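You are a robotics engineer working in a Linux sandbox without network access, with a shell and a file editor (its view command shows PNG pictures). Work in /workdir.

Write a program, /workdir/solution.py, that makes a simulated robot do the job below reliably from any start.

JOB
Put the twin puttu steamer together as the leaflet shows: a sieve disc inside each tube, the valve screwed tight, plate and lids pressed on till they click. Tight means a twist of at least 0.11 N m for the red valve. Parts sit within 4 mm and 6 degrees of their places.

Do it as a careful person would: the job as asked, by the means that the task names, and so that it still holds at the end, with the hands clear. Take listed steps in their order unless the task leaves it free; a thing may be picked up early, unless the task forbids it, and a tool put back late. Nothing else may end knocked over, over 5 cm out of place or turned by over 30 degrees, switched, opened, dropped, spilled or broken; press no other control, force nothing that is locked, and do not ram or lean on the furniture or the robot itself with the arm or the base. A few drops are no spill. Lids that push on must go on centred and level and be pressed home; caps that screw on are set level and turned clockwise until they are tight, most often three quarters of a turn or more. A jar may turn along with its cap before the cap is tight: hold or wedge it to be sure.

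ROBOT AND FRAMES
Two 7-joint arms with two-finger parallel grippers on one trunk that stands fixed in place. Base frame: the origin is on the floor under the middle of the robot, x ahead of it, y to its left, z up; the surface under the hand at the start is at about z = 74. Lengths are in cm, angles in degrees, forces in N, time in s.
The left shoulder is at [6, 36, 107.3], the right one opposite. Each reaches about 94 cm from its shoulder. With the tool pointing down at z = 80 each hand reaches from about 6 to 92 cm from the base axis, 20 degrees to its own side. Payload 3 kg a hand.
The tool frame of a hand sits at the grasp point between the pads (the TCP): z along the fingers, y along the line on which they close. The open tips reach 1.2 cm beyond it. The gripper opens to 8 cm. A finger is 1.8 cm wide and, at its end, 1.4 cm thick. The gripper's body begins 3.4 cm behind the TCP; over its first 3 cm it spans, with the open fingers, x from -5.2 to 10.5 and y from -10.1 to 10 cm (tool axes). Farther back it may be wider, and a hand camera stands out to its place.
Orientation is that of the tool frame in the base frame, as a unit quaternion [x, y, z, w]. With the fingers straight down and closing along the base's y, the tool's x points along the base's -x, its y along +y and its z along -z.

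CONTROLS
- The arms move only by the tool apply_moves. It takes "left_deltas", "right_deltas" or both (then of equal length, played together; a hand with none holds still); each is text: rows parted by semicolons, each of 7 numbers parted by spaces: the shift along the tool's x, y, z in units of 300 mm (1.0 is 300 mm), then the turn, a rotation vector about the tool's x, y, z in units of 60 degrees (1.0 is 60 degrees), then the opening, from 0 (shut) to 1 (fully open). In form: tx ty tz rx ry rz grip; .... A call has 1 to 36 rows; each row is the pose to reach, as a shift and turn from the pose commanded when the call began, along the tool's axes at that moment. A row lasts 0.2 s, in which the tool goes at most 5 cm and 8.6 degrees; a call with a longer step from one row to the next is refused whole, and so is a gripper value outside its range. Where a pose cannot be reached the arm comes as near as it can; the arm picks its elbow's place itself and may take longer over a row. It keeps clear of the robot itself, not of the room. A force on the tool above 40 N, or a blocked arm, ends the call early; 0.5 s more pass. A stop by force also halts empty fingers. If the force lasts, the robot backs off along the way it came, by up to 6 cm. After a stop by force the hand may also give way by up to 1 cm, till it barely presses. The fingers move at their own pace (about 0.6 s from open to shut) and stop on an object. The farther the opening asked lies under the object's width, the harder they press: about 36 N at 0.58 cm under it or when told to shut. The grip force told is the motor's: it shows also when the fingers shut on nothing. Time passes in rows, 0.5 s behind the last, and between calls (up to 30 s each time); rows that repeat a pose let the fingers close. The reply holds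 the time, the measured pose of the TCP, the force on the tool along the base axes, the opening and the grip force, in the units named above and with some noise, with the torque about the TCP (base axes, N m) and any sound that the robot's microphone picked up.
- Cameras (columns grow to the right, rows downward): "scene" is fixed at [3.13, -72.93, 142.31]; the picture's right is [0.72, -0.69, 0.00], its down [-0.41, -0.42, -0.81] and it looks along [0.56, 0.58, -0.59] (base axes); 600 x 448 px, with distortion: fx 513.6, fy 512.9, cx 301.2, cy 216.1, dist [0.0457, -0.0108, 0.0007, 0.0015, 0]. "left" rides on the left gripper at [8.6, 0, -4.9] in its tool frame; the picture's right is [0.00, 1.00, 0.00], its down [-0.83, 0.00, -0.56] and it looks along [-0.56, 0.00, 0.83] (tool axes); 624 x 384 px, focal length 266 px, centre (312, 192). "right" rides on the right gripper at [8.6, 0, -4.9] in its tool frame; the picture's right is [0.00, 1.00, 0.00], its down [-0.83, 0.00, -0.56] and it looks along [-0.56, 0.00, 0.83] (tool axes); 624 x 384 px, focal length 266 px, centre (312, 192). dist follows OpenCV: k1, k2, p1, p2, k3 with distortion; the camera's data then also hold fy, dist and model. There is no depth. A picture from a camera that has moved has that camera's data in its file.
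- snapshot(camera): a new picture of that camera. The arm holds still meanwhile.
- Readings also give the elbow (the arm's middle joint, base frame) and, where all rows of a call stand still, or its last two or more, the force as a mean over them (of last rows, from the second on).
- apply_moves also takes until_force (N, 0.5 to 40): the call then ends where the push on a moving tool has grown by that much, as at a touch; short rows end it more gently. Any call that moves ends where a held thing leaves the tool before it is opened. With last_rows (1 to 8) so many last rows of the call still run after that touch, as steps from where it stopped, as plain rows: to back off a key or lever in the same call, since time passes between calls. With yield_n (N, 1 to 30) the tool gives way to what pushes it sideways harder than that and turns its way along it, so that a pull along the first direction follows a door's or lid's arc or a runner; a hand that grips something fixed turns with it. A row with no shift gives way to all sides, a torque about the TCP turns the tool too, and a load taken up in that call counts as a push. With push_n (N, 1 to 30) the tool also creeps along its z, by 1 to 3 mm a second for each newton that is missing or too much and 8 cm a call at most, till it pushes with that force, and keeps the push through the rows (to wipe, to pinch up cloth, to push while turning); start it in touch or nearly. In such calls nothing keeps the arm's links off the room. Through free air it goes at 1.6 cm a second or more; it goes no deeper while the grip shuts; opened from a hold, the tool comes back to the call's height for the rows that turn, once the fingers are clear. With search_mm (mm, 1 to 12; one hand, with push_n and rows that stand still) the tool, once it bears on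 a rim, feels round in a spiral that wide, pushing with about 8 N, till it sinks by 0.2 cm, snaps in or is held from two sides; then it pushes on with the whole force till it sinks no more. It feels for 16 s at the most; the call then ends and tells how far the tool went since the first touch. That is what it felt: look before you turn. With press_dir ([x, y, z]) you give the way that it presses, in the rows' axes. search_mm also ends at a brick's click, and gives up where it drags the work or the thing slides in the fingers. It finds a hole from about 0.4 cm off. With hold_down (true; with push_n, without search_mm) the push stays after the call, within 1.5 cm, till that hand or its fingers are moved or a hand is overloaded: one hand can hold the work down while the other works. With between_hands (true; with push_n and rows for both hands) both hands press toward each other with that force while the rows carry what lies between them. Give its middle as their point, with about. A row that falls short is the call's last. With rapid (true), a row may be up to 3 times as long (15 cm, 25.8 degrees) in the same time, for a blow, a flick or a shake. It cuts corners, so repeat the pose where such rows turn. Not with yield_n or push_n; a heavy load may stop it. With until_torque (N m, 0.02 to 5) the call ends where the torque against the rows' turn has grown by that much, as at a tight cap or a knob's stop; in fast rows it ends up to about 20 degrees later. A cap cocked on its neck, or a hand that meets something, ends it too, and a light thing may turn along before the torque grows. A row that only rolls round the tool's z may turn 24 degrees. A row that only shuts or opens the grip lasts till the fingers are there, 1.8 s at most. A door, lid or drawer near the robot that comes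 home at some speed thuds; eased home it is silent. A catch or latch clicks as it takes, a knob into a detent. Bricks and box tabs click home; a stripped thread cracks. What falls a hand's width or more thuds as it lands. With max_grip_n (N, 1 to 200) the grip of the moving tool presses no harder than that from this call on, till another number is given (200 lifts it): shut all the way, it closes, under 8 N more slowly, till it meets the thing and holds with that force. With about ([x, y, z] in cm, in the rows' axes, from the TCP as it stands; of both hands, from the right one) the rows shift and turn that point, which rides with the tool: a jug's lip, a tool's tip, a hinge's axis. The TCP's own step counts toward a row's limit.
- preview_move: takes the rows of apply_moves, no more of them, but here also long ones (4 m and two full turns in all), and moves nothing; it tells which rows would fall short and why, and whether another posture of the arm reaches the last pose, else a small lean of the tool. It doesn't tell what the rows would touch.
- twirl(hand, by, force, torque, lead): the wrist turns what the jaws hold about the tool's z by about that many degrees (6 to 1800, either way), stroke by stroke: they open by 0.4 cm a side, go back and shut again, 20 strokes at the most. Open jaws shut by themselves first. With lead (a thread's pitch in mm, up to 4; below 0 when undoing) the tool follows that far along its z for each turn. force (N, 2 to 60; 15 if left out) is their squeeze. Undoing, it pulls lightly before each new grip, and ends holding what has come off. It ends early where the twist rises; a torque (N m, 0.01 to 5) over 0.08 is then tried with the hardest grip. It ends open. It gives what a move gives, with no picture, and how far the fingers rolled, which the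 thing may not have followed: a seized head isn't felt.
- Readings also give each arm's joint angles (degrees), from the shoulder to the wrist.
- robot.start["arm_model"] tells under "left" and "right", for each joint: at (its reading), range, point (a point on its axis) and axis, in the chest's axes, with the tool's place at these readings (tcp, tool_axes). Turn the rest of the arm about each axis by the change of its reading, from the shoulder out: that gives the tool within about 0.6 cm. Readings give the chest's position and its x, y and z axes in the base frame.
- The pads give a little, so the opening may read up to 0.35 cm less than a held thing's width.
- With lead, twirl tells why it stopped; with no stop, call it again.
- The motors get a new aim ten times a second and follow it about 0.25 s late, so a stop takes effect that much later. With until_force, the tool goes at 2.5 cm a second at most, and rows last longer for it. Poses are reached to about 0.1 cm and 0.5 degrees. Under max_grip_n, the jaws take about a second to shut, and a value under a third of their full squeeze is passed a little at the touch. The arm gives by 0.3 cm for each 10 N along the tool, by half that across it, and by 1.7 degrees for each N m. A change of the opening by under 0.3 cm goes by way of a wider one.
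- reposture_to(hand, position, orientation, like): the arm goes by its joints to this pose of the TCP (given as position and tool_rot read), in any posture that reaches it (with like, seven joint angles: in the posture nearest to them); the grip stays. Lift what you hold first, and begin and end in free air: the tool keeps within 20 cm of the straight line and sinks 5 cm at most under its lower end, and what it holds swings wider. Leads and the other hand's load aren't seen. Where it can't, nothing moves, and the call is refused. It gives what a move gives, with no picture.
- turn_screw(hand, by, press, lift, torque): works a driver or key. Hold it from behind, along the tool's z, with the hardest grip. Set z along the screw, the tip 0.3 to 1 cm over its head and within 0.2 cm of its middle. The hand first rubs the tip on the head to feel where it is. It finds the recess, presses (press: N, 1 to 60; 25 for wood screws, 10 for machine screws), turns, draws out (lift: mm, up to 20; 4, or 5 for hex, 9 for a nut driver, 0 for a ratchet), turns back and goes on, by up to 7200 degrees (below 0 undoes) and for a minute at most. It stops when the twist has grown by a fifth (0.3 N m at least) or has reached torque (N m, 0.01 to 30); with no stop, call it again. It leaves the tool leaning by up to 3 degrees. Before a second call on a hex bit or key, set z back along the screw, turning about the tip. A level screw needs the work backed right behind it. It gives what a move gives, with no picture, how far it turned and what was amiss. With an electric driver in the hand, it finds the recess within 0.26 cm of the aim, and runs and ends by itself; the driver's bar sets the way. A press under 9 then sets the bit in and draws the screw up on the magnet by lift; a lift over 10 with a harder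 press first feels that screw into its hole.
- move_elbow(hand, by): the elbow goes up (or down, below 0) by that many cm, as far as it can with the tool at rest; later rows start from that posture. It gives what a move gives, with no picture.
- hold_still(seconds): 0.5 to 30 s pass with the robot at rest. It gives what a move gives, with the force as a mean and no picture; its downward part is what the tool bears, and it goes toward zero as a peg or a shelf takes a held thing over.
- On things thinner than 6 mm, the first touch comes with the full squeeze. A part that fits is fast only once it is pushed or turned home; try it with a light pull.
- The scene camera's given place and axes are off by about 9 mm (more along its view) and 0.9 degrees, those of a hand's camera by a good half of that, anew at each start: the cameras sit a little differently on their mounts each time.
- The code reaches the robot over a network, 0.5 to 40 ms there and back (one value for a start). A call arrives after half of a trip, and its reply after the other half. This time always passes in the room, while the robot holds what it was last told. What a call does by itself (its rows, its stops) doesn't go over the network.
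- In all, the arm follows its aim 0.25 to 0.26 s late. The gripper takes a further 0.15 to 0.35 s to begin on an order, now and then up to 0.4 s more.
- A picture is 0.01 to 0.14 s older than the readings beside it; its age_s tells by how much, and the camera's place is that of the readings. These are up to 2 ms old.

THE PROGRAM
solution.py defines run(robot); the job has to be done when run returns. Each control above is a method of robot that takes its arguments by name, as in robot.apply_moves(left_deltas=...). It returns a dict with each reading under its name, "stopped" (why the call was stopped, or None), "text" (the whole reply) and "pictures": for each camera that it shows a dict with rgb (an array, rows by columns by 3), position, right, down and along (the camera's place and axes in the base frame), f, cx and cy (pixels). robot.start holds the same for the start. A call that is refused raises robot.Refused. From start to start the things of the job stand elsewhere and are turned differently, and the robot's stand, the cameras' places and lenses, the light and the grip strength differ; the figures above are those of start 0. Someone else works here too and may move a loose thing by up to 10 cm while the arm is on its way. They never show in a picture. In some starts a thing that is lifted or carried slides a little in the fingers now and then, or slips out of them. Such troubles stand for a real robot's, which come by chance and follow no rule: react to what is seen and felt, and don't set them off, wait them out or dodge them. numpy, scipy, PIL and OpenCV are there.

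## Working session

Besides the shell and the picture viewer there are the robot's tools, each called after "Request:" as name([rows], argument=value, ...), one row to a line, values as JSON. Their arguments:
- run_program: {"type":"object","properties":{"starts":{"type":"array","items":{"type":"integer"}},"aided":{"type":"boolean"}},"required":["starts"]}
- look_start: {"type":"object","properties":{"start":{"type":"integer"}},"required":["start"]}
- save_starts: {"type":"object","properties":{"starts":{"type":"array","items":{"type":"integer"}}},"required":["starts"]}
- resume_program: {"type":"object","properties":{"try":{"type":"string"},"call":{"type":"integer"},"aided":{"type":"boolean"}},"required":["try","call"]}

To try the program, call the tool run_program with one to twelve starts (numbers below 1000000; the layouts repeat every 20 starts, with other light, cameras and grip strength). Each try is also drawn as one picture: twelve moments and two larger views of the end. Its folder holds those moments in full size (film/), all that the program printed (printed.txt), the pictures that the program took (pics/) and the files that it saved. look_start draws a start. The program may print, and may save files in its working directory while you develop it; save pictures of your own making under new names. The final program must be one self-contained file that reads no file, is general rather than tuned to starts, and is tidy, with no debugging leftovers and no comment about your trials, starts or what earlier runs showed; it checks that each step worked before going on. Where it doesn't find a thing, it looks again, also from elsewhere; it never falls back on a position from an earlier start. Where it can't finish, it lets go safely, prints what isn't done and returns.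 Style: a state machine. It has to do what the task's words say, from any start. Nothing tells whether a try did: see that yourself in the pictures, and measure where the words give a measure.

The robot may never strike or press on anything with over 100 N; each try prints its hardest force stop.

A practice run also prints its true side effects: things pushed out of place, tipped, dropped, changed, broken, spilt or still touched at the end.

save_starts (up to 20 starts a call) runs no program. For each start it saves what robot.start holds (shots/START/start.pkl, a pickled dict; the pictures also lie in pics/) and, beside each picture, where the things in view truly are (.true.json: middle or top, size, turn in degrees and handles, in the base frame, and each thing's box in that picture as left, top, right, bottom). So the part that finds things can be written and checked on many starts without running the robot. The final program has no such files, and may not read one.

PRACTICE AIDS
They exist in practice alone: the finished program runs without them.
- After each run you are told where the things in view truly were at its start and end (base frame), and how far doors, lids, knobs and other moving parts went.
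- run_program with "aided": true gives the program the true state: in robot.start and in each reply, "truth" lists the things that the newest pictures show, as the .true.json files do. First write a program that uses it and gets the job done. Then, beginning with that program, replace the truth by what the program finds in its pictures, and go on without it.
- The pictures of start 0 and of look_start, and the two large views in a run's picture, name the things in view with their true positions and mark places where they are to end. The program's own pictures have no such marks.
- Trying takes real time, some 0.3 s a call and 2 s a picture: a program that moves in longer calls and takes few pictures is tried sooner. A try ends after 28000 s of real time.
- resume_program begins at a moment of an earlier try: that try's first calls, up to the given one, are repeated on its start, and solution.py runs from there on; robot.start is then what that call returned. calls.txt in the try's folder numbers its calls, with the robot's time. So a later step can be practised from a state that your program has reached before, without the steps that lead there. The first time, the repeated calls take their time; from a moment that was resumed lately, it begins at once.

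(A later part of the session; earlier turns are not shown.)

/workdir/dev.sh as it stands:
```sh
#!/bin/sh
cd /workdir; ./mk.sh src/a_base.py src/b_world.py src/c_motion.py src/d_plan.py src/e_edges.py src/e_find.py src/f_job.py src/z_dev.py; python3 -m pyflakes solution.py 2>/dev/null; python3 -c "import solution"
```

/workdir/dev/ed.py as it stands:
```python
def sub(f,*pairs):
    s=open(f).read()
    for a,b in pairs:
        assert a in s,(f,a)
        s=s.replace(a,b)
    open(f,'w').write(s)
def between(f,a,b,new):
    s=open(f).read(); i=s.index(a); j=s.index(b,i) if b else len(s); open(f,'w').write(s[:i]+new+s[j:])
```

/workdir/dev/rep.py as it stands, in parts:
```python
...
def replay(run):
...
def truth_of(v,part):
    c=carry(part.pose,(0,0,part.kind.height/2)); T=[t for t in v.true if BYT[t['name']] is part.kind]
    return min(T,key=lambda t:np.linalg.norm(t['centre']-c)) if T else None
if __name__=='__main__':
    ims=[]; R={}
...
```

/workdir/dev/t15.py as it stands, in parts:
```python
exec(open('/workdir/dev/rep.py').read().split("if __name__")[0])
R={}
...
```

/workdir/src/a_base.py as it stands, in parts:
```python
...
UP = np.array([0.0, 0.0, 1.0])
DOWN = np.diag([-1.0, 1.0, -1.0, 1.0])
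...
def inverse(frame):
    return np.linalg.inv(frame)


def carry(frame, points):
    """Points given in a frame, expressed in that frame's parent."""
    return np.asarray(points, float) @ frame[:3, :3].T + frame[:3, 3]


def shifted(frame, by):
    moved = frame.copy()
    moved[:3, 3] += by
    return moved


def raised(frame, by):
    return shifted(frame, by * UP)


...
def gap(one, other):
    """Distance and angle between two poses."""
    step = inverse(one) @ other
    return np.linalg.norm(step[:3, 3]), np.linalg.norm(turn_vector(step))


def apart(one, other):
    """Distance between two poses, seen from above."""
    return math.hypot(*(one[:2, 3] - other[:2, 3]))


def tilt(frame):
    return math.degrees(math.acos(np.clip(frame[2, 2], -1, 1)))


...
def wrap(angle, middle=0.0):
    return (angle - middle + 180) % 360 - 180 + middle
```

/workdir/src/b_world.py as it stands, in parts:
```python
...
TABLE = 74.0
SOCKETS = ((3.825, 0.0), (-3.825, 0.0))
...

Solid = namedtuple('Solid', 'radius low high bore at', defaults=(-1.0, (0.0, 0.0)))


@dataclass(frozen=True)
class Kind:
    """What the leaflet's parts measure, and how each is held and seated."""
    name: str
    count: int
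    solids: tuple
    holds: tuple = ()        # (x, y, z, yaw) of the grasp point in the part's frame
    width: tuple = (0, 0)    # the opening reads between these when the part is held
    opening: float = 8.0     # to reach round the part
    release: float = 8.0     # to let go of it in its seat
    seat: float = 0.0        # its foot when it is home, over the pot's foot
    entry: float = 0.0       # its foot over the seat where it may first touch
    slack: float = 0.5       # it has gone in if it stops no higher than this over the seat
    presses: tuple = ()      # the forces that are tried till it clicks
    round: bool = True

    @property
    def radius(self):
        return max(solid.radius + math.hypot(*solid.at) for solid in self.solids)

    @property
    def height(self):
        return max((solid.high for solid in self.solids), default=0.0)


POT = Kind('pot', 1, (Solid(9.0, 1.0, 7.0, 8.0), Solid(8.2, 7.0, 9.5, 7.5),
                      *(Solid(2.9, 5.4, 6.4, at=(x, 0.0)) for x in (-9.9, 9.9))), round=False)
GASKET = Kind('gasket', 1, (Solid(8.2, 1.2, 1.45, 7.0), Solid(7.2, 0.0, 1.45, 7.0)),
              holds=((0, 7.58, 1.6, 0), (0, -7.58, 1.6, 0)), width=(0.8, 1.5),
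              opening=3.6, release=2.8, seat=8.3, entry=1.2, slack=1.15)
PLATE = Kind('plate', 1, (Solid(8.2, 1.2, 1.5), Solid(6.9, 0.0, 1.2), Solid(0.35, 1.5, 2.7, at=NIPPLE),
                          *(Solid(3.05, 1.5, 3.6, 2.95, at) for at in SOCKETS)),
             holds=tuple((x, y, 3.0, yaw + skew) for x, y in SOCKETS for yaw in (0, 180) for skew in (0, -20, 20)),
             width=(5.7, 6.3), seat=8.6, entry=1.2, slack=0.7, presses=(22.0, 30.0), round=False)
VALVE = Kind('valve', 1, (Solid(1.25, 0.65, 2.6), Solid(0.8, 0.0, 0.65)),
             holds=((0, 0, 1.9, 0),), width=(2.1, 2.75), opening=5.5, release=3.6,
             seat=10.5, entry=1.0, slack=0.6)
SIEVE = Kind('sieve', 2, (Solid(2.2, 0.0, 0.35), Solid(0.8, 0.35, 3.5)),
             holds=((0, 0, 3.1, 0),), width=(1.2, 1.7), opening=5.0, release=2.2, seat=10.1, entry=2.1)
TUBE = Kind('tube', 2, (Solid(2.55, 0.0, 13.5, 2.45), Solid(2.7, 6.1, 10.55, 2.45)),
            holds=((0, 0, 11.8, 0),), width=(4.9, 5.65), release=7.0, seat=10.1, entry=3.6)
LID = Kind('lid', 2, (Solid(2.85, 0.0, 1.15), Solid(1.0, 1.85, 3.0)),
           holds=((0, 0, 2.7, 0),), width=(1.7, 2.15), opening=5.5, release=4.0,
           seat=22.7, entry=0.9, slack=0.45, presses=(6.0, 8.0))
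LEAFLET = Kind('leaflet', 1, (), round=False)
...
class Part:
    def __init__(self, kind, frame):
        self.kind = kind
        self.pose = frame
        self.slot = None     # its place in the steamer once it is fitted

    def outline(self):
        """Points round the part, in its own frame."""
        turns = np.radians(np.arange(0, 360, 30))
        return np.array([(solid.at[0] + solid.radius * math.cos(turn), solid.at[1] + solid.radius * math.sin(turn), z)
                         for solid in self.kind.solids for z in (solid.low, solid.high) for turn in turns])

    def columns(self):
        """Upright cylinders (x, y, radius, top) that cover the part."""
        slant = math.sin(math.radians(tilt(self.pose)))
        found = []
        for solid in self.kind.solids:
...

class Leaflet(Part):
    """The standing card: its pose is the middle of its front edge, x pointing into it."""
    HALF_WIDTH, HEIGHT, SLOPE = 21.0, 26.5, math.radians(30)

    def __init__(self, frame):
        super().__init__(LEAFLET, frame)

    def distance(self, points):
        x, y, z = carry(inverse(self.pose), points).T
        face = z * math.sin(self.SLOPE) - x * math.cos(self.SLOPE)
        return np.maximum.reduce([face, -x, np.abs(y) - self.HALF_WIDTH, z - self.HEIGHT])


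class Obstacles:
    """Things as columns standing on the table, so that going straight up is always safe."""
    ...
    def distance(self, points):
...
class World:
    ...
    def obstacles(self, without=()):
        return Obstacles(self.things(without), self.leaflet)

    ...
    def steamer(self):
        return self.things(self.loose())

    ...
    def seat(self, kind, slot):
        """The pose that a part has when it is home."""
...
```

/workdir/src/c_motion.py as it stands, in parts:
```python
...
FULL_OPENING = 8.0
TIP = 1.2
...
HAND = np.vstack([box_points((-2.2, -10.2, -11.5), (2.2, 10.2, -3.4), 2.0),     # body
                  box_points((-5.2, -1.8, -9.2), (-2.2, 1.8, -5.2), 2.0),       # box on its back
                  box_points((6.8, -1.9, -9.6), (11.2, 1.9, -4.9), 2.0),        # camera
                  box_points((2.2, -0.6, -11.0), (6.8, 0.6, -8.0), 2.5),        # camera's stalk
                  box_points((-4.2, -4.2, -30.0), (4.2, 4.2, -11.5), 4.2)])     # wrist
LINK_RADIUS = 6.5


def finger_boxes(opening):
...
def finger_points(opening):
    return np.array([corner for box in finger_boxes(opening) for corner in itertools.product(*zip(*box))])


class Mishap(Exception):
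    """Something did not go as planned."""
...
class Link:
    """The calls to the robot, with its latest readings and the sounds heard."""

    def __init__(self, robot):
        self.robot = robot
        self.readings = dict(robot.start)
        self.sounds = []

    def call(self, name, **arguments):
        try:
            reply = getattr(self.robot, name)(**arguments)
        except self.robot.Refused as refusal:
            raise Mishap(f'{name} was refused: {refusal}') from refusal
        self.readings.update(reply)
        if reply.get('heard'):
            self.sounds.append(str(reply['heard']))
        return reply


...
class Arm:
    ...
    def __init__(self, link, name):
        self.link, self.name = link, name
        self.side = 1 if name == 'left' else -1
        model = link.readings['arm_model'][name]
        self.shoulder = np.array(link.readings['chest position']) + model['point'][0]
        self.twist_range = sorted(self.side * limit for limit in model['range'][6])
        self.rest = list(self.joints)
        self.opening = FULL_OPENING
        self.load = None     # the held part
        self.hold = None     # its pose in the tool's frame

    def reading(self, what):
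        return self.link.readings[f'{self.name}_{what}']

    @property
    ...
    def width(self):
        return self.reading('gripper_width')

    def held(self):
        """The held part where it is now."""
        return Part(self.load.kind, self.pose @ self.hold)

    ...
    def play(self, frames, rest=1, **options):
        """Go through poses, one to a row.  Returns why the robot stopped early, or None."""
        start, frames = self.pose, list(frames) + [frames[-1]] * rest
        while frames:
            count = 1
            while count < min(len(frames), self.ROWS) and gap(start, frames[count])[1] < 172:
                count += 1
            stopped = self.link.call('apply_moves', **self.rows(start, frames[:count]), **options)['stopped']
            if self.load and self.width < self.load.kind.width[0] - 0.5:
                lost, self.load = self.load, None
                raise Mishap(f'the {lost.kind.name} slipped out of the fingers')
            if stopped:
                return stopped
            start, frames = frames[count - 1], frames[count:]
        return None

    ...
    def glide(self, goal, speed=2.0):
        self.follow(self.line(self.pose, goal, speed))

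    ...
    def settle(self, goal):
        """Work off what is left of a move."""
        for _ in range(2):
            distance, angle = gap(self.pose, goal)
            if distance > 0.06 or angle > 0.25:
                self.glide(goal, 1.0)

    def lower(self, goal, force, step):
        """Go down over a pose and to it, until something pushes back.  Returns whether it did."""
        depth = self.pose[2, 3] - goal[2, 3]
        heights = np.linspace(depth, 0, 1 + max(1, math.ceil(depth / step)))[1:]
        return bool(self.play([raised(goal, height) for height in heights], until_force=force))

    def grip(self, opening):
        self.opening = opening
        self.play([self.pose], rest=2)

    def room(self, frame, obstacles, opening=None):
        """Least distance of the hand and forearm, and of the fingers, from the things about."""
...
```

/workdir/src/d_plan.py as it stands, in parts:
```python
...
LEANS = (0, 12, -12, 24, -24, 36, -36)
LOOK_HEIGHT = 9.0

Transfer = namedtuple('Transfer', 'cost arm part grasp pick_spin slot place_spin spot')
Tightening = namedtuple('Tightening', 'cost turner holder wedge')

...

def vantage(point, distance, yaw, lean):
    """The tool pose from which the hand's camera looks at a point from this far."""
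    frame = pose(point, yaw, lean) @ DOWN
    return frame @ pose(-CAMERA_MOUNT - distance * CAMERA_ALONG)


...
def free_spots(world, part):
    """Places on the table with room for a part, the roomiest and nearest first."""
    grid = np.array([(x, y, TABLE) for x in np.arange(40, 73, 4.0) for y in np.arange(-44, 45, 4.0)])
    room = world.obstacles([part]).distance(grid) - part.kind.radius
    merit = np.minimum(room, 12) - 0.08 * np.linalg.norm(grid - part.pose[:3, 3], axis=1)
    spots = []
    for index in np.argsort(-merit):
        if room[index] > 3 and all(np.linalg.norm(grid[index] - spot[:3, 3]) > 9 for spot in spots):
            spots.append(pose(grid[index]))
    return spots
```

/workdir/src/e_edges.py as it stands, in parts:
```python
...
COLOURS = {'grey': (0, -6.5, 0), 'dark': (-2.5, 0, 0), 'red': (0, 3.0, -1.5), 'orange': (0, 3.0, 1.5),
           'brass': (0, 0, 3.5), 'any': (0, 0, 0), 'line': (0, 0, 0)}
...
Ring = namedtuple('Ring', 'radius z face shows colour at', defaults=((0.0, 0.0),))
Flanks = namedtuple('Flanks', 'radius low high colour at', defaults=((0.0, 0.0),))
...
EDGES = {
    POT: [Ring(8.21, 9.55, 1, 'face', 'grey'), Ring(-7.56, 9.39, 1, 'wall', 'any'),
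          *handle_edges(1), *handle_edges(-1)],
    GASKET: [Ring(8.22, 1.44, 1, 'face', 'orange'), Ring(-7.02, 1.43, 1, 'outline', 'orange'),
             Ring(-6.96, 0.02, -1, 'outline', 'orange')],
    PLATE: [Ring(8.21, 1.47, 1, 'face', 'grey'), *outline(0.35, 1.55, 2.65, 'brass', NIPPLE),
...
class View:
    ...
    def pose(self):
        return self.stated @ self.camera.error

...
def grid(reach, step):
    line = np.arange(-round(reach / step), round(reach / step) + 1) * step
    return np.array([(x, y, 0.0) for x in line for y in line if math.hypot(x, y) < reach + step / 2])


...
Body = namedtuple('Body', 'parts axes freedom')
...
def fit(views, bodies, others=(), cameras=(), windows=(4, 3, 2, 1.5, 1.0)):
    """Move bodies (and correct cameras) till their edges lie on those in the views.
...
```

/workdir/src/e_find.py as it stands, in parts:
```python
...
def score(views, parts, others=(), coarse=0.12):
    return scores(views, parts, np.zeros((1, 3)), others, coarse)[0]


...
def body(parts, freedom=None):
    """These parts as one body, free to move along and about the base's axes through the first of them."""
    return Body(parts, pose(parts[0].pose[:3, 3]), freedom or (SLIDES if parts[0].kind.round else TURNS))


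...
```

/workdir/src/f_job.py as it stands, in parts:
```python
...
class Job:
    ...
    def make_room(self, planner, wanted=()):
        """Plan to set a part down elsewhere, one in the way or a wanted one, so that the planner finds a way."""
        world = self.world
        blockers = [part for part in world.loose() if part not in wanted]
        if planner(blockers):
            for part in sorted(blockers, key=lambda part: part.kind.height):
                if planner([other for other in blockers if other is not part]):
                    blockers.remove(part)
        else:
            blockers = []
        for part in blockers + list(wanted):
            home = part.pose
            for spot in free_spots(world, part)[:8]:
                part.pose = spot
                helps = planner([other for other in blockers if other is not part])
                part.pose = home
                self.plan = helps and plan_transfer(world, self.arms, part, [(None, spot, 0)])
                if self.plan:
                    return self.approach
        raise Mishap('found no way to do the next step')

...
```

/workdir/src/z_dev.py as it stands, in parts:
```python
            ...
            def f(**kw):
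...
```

View /workdir/view/m.png

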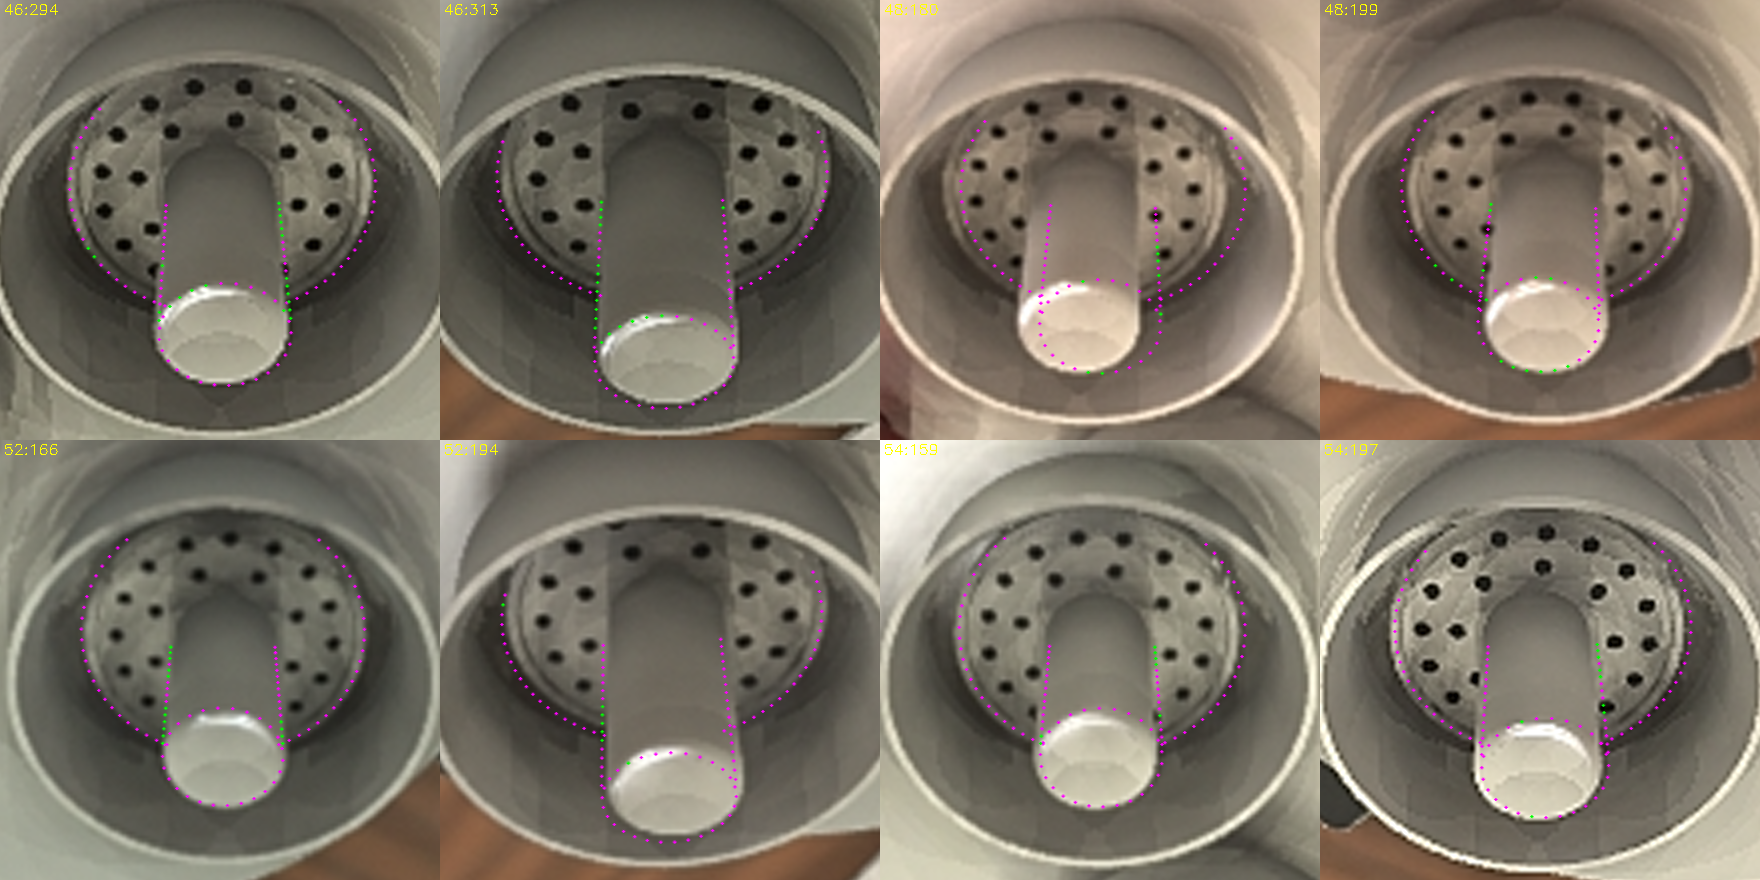

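```bash
cd /workdir; cat > /tmp/a.py <<'E'
exec(open('/workdir/dev/rep.py').read().split("if __name__")[0])
RR={run:replay(f'018_start{run}') for run in (46,47,48,49,51,52,54,55)}
def test(name):
  home=[];hold=[];absent=[];table=[]
  for run,V in RR.items():
    for v in V:
        pl=v.s['e']['plan']
        if v.state=='release' and pl[0]=='sieve':
            p=[q for q in v.world if q.kind is SIEVE and q.slot==pl[1]][0]; q=Part(SIEVE,p.pose.copy())
            fit([v],[body([q],(1,1,.5,4,4,0))],[o for o in v.steamer if o is not p]); home.append(score([v],[q],[o for o in v.steamer if o is not p]))
        if v.state=='release' and pl[0]=='valve':
            p=[q for q in v.world if q.kind is PLATE][0]
            for at in SOCKETS:
                q=Part(SIEVE,p.pose@pose((*at,1.5))); fit([v],[body([q],(1,1,.5,4,4,0))],v.steamer); absent.append(score([v],[q],v.steamer))
        if v.state=='approach' and pl[0]=='sieve':
            q=Part(SIEVE,pl[2].copy()); fit([v],[body([q])]); table.append(score([v],[q]))
        if v.state=='seat' and pl[0]=='sieve':
            t=truth_of(v,v.held); was=score([v],[v.held]); part=Part(SIEVE,v.held.pose.copy())
            fit([v],[Body([part],v.arm_pose,(0.5,0.05,0.5,3,6,0))],windows=(6,4,3,2,1.5,1.0))
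            hold.append((was,score([v],[part])-was,(v.arm_pose[:3,:3].T@(t['centre']-carry(part.pose,(0,0,1.75))))[0]))
  hold=np.array(hold); f=lambda a:np.round(np.percentile(a,[0,10,50,100]),2)
  print(name,'home',f(home),'absent',f(absent),'table',f(table),'hold',f(hold[:,0]),'gain',f(hold[:,1]),'errx',f(abs(hold[:,2])))
for w in (0,1.5,3):
    COLOURS['pale']=(w,-6.5,0)
    EDGES[SIEVE]=[Ring(2.2, 0.31, 1, 'face', 'pale'), Ring(0.79, 3.46, 1, 'face', 'pale'), Flanks(0.8, 0.5, 3.4, 'any')]; test(w)
for r in (2.0,2.05):
    EDGES[SIEVE]=[Ring(2.2, 0.31, 1, 'face', 'pale'), Ring(0.79, 3.46, 1, 'face', 'pale'), Flanks(0.8, 0.5, 3.4, 'any'),Ring(-r,.25,1,'wall','any')]; test(('g',r))
    EDGES[SIEVE]=[Ring(2.2, 0.31, 1, 'face', 'pale'), Ring(0.79, 3.46, 1, 'face', 'pale'), Flanks(0.8, 0.5, 3.4, 'any'),Ring(2.2,.0,-1,'wall','any')]; test(('low',r))
E
python3 /tmp/a.py
```

```text
0 home [0.28 0.31 0.35 0.38] absent [0.09 0.1  0.12 0.19] table [0.02 0.71 0.77 0.82] hold [0.2  0.23 0.3  0.41] gain [-0.02  0.    0.05  0.08] errx [0.02 0.02 0.28 0.41]
1.5 home [0.57 0.6  0.62 0.67] absent [0.13 0.14 0.2  0.48] table [0.01 0.74 0.79 0.83] hold [0.38 0.41 0.49 0.6 ] gain [-0.03 -0.03  0.05  0.13] errx [0.01 0.05 0.16 0.39]
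3 home [0.65 0.66 0.68 0.72] absent [0.17 0.2  0.28 0.57] table [0.01 0.75 0.79 0.83] hold [0.41 0.43 0.51 0.64] gain [-0.04 -0.04  0.08  0.18] errx [0.03 0.06 0.17 0.31]
('g', 2.0) home [0.65 0.66 0.68 0.72] absent [0.17 0.2  0.28 0.57] table [0.01 0.75 0.79 0.83] hold [0.41 0.43 0.51 0.64] gain [-0.04 -0.04  0.08  0.18] errx [0.03 0.06 0.17 0.31]
('low', 2.0) home [0.65 0.66 0.68 0.72] absent [0.17 0.2  0.28 0.57] table [0.02 0.73 0.76 0.81] hold [0.45 0.49 0.53 0.62] gain [-0.04 -0.03  0.    0.07] errx [0.   0.02 0.07 0.33]
('g', 2.05) home [0.65 0.66 0.68 0.72] absent [0.17 0.2  0.28 0.57] table [0.01 0.75 0.79 0.83] hold [0.41 0.43 0.51 0.64] gain [-0.04 -0.04  0.08  0.18] errx [0.03 0.06 0.17 0.31]
('low', 2.05) home [0.65 0.66 0.68 0.72] absent [0.17 0.2  0.28 0.57] table [0.02 0.73 0.76 0.81] hold [0.45 0.49 0.53 0.62] gain [-0.04 -0.03  0.    0.07] errx [0.   0.02 0.07 0.33]
```

```bash
cd /workdir; cat > dev/slips.py <<'E'
import pickle,glob,numpy as np,sys,re
np.set_printoptions(suppress=True,precision=1)
for d in sorted(sum([glob.glob(f'/workdir/runs/{p}*') for p in sys.argv[1:]],[])):
    try: L=pickle.load(open(d+'/log.pkl','rb'))
    except Exception: continue
    last={}; g=None; n=0
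    for i,e in enumerate(L):
        if 'r' not in e: break
        r=e['r']; prev=dict(last); last.update(r)
        if e['name']=='snapshot' and e['state']=='grasp': g=(e['kw']['camera'],dict(last),e.get('plan')); n+=1
        if 'left the tool' in (r.get('stopped') or '') and g:
            a=g[0]; p0=np.array(g[1][a+'_position']); p1=np.array(r[a+'_position'])
            pot=[p for e2 in L[:i] if 'world' in e2 for p in e2['world'][:1]][-1][1][:2,3] if g[2] else np.zeros(2)
            print(d[-11:],i+1,e['state'],g[2] and g[2][0],'carry',n,r['stopped'][8:18],'of',len(e['kw'][a+'_deltas'].split(';')),'dt %.1f'%(r['time']-g[1]['time']),'moved',p1-p0,'from pot %.0f -> %.0f'%(np.linalg.norm(p0[:2]-pot),np.linalg.norm(p1[:2]-pot)),r.get('heard') or '')
E
python3 dev/slips.py 014 016 017 018
```

```text
Traceback (most recent call last):
  File "/workdir/dev/slips.py", line 14, in <module>
    print(d[-11:],i+1,e['state'],g[2] and g[2][0],'carry',n,r['stopped'][8:18],'of',len(e['kw'][a+'_deltas'].split(';')),'dt %.1f'%(r['time']-g[1]['time']),'moved',p1-p0,'from pot %.0f -> %.0f'%(np.linalg.norm(p0[:2]-pot),np.linalg.norm(p1[:2]-pot)),r.get('heard') or '')
                                                                                        ~~~~~~~^^^^^^^^^^^^^
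KeyError: 'right_deltas'
```

```bash
cd /workdir; sed -i "s/if 'left the tool' in (r.get('stopped') or '') and g:/if 'left the tool' in (r.get('stopped') or '') and g and g[0]+'_deltas' in e['kw']:/; s/g=(e\['kw'\]\['camera'\],dict(last),e.get('plan'))/g=(e['kw']['camera'],dict(last),e.get('plan'))/" dev/slips.py; python3 dev/slips.py 014 016 017 018; grep -c "left the tool" runs/01[4-8]*/out.txt | grep -v ":0"
```

```text
016_start29 151 set_down tube carry 11 in row 9 ( of 11 dt 4.3 moved [ 0.1 16.   4.9] from pot 20 -> 26 
017_start40 108 bring gasket carry 3 in row 14  of 26 dt 3.7 moved [-5.3 10.2 11.6] from pot 35 -> 23 
017_start40 133 bring gasket carry 4 in row 9 ( of 24 dt 2.7 moved [-0.9  1.8  8.4] from pot 31 -> 29 
017_start40 275 bring gasket carry 8 in row 10  of 31 dt 3.1 moved [-0.   0.1  9.6] from pot 35 -> 35 
017_start40 299 bring gasket carry 9 in row 10  of 31 dt 2.8 moved [-0.   0.   9.4] from pot 35 -> 35 
017_start40 375 bring plate carry 12 in row 9 ( of 26 dt 2.6 moved [-0.5 -3.   7.9] from pot 28 -> 25 
018_start46 261 bring sieve carry 4 in row 15  of 25 dt 3.7 moved [  1.6 -12.7   8.5] from pot 31 -> 18 
018_start47 157 bring sieve carry 4 in row 13  of 28 dt 3.4 moved [-4.5 -9.3  5.8] from pot 33 -> 22 
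018_start47 201 bring sieve carry 6 in row 13  of 25 dt 3.6 moved [-6.8  0.5 13.6] from pot 19 -> 12 
018_start51 219 bring tube carry 7 in row 8 ( of 21 dt 2.5 moved [-0.1  0.3  6.4] from pot 18 -> 18 
018_start51 267 bring lid carry 9 in row 20  of 36 dt 5.2 moved [-6.9 19.5  2. ] from pot 55 -> 34 
018_start51 311 bring lid carry 11 in row 29  of 36 dt 7.0 moved [-6.  35.7 20.1] from pot 51 -> 15 thud
018_start56 84 bring valve carry 3 in row 14  of 36 dt 3.9 moved [ -1.9 -11.1   5.3] from pot 38 -> 27 
runs/016_start29/out.txt:2
runs/017_start40/out.txt:5
runs/018_start46/out.txt:1
runs/018_start47/out.txt:2
runs/018_start51/out.txt:3
runs/018_start56/out.txt:1
```

```bash
cd /workdir; grep -h "heard" runs/01[4-8]*/out.txt | sed 's/.*heard//' | sort | uniq -c; cp -r src src_018; python3 - <<'E'
exec(open('dev/ed.py').read())
# ---------------- world
sub('src/b_world.py',
("""defaults=(-1.0, (0.0, 0.0)))
""","""defaults=(-1.0, (0.0, 0.0)))

# A way for a part to lie after a fall: how it leans, the height on its axis where it is then held,
# by how much it is turned to set it on its way up, and the openings for that (as in Kind).
Fall = namedtuple('Fall', 'lean grip turn width opening')
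"""),
("""    round: bool = True
""","""    falls: tuple = ()
    round: bool = True
"""),
("presses=(22.0, 30.0)","presses=(25.0, 33.0)"),
("""             seat=10.5, entry=1.0, slack=0.6)""","""             seat=10.5, entry=1.0, slack=0.6,
             falls=(Fall(90, 1.7, 90, (2.1, 2.8), 5.5), Fall(180, 1.2, 90, (2.1, 2.8), 5.5)))"""),
("""release=2.2, seat=10.1, entry=2.1)""","""release=2.2, seat=10.1, entry=2.1,
             falls=(Fall(114, 2.5, 85, (1.2, 1.8), 5.0),))"""),
("""release=7.0, seat=10.1, entry=3.6)""","""release=7.0, seat=10.1, entry=3.6,
            falls=(Fall(90, 11.8, 90, (4.7, 5.65), 8.0), Fall(180, 1.7, 90, (4.7, 5.65), 8.0)))"""),
("""presses=(6.0, 8.0))""","""presses=(6.0, 8.0),
           falls=(Fall(134, 0.55, 95, (5.2, 6.0), 8.0), Fall(180, 0.55, 46, (5.2, 6.0), 8.0)))"""),
("""        self.slot = None     # its place in the steamer once it is fitted
""","""        self.slot = None       # its place in the steamer once it is fitted
        self.perched = False   # whether it rests on some other thing

    @property
    def middle(self):
        return carry(self.pose, self.kind.height / 2 * UP)

    @property
    def fall(self):
        \"\"\"The way it lies, or None if it is the right way up.\"\"\"
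        return next((fall for fall in self.kind.falls if abs(fall.lean - tilt(self.pose)) < 23), None)
"""),
("""class Leaflet(Part):""","""def resting(kind, lean=0.0, yaw=0.0, at=(0, 0, TABLE)):
    \"\"\"The pose of a part that leans like this on a surface, with its middle over a point of it.\"\"\"
    part = Part(kind, pose(lean=lean))
    lowest = carry(part.pose, part.outline())[:, 2].min()
    return pose(at, yaw) @ shifted(part.pose, (-part.middle[0], 0, -lowest))


class Leaflet(Part):"""),
)
# ---------------- motion
sub('src/c_motion.py',
("""        self.sounds = []
""","""        self.clicks = 0      # how many latches have been heard to take, less those heard to let go
        self.last_arm = None
"""),
("""        if reply.get('heard'):
            self.sounds.append(str(reply['heard']))
""","""        heard = str(reply.get('heard'))
        self.clicks += heard.count('snap') - heard.count('pop')
"""),
("with its latest readings and the sounds heard.","with its latest readings."),
("""        self.opening = FULL_OPENING
        self.load = None     # the held part
        self.hold = None     # its pose in the tool's frame
""","""        self.opening = FULL_OPENING
        self.load = None     # the held part
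        self.hold = None     # its pose in the tool's frame
        self.span = None     # its width between the fingers
        self.aim = self.pose
        self.shunned = []    # aims that came to nothing
"""),
("""        start, frames = self.pose, list(frames) + [frames[-1]] * rest
""","""        start, frames = self.pose, list(frames) + [frames[-1]] * rest
        self.link.last_arm, self.aim = self, frames[-1]
"""),
("self.width < self.load.kind.width[0] - 0.5:","self.width < self.span - 0.7:"),
("""    def grip(self, opening):""","""    def descend(self, goal, force=4.0):
        \"\"\"Come down to a pose beside or round a thing, feeling for anything in the way.\"\"\"
        self.glide(raised(goal, 2.8))
        if not self.lower(goal, force, 0.4):
            self.settle(goal)
        elif self.pose[2, 3] > goal[2, 3] + 0.4:
            raise Mishap(f'the {self.name} fingers met something on their way down')

    def take(self, part):
        self.load, self.hold, self.span = part, inverse(self.pose) @ part.pose, self.width

    def grip(self, opening):"""),
("""LINK_RADIUS = 6.5
""","""LINK_RADIUS = 6.5
PARKING = np.array([42.0, 46.0, TABLE + 32])     # of the left hand
"""),
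("""        self.rest = list(self.joints)
""","""        self.parking = pose(PARKING * (1, self.side, 1)) @ DOWN
        self.rest = list(self.joints)
"""),
)
# ---------------- plan
between('src/d_plan.py',"Transfer = namedtuple","def vantage",'''SPINS = range(0, 360, 15)

# pick is the part's pose, turned about its axis to suit the grasp (the tool's pose in that frame).  place is
# where it is to go: in the frame of its seat in that slot or, without a slot, in the base frame.
Transfer = namedtuple('Transfer', 'cost arm part pick grasp slot place')
Target = namedtuple('Target', 'slot places cost', defaults=(0.0,))
Tightening = namedtuple('Tightening', 'cost turner holder wedge')


def crowds(arm, frame, links):
    """Whether the hand or the forearm would come near the other arm where that is parked."""
    for points, least in ((carry(frame, HAND), 14.5), (links, 12 + LINK_RADIUS)):
        beyond = (points[:, :2] * (1, -arm.side) - PARKING[:2]) * (1, -1)
        if np.hypot(*np.maximum(beyond, 0).T).min() < least:
            return True
    return False


def strain(arm, frame, above=0.0):
    """What a tool pose costs the arm, if it must also get this far above it; infinite beyond its limits."""
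    posture = arm.posture(frame)
    if posture.strain == math.inf or crowds(arm, frame, posture.links):
        return math.inf
    failures = sum(apart(frame, aim) < 5 and gap(frame, aim)[1] < 20 for aim in arm.shunned)
    return max(posture.strain, arm.posture(raised(frame, above)).strain) + 1.5 * failures


def pose_cost(arm, frame, opening, obstacles, own, above):
    """Strain plus the risk of touching; own holds what the fingers, but not the hand, may come near."""
    cost = strain(arm, frame, above)
    if cost == math.inf:
        return cost
    hand, fingers = arm.room(frame, obstacles, opening)
    if hand < 1.0 or fingers < 0.4 or own.distance(carry(frame, HAND)).min() < 0.4:
        return math.inf
    return cost + max(0, 3.5 - hand) + max(0, 1.5 - fingers)


def cheapest(arm, frames, grasp, opening, obstacles, own, above):
    """The least cost of holding a part in one of these poses, and that pose's number."""
    return min((pose_cost(arm, frame @ grasp, opening, obstacles, own, above), k) for k, frame in enumerate(frames))


def grasps(part):
    """Tool poses in the part's frame, each with what it costs."""
    if part.fall:
        rest = resting(part.kind, part.fall.lean)
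        for yaw, lean in itertools.product((0, 180), (0, *range(-35, 76, 10))):
            tool = pose(carry(rest, part.fall.grip * UP), yaw, lean) @ DOWN
            lowest = carry(tool, finger_points(0))[:, 2].min()
            yield inverse(rest) @ raised(tool, max(0, TABLE + 0.2 - lowest)), abs(lean) / 30
        return
    for lift, (x, y, z, yaw), lean in itertools.product((0, 0.4)[:1 + part.perched], part.kind.holds, LEANS):
        angle = math.radians(lean)
        corner = TIP * (math.cos(angle) - 1) + 0.9 * abs(math.sin(angle))
        grasp = pose((x, y, z + corner + lift), yaw, lean) @ DOWN
        hides_seat = x * grasp[0, 0] < 0
        yield grasp, abs(lean) / 8 + abs(wrap(2 * yaw)) / 80 + 1.5 * hides_seat + 3 * lift


def beneath(world, kind, slot):
    """The fitted parts that the fingers come near by design when this part is seated."""
    shared = [part for part in world.steamer() if part.kind in (POT, GASKET, PLATE)]
    return shared + [part for part in world.steamer() if part.slot == slot and part.kind in (SIEVE, TUBE)
                     and kind is not VALVE]


def seat_target(kind, slot, cost=0.0):
    return Target(slot, [pose(yaw=spin) for spin in (SPINS if kind.round else (0,))], cost)


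def table_target(kind, spot, lean=0.0):
    return Target(None, [resting(kind, lean, spin, spot) for spin in SPINS])


def placing(world, arm, part, grasp, target, without=()):
    """The least cost of having a part at a target with this grasp, and the place for that."""
    if target.slot is None:
        base, near, opening = np.eye(4), [], (part.fall or part.kind).opening
    else:
        base, near, opening = world.seat(part.kind, target.slot), beneath(world, part.kind, target.slot), part.kind.release
    frames = [base @ place for place in target.places]
    own = Obstacles(near + ([] if part.fall else [Part(part.kind, frames[0])]))
    cost, k = cheapest(arm, frames, grasp, opening, world.obstacles([part, *near, *without]), own, 8.0)
    return cost + target.cost, target.places[k]


def plan_transfer(world, arms, part, targets, without=()):
    """The cheapest way to take a part to one of the targets."""
    best = None
    around, own = world.obstacles([part, *without]), Obstacles([] if part.fall else [part])
    spins = SPINS if part.kind.round and not 45 < tilt(part.pose) < 160 else (0,)
    picks = [part.pose @ pose(yaw=spin) for spin in spins]
    for arm, (grasp, cost) in itertools.product(arms, grasps(part)):
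        if best and cost >= best.cost:
            continue
        picking, k = cheapest(arm, picks, grasp, (part.fall or part.kind).opening, around, own, 14.0)
        for target in targets if picking < math.inf else ():
            more, place = placing(world, arm, part, grasp, target, without)
            if cost + picking + more < (best.cost if best else math.inf):
                best = Transfer(cost + picking + more, arm, part, picks[k], grasp, target.slot, place)
    return best


''')
sub('src/d_plan.py',("LOOK_HEIGHT = 9.0\n\nSPINS = range(0, 360, 15)\n","SPINS = range(0, 360, 15)\nLOOK_HEIGHT = 9.0\n"),
("""    room = world.obstacles([part]).distance(grid) - part.kind.radius
""","""    room = world.obstacles([part]).distance(grid) - max(part.kind.radius, part.kind.height / 2 if part.fall else 0)
"""),
("""all(np.linalg.norm(grid[index] - spot[:3, 3]) > 9 for spot in spots):
            spots.append(pose(grid[index]))""","""all(np.linalg.norm(grid[index] - spot) > 9 for spot in spots):
            spots.append(grid[index])"""),
("np.linalg.norm(grid - part.pose[:3, 3], axis=1)","np.linalg.norm(grid - part.middle, axis=1)"),
("Places on the table","Points on the table"))
E
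```

```text
      1  pop
     44  snap
      1  thud
```

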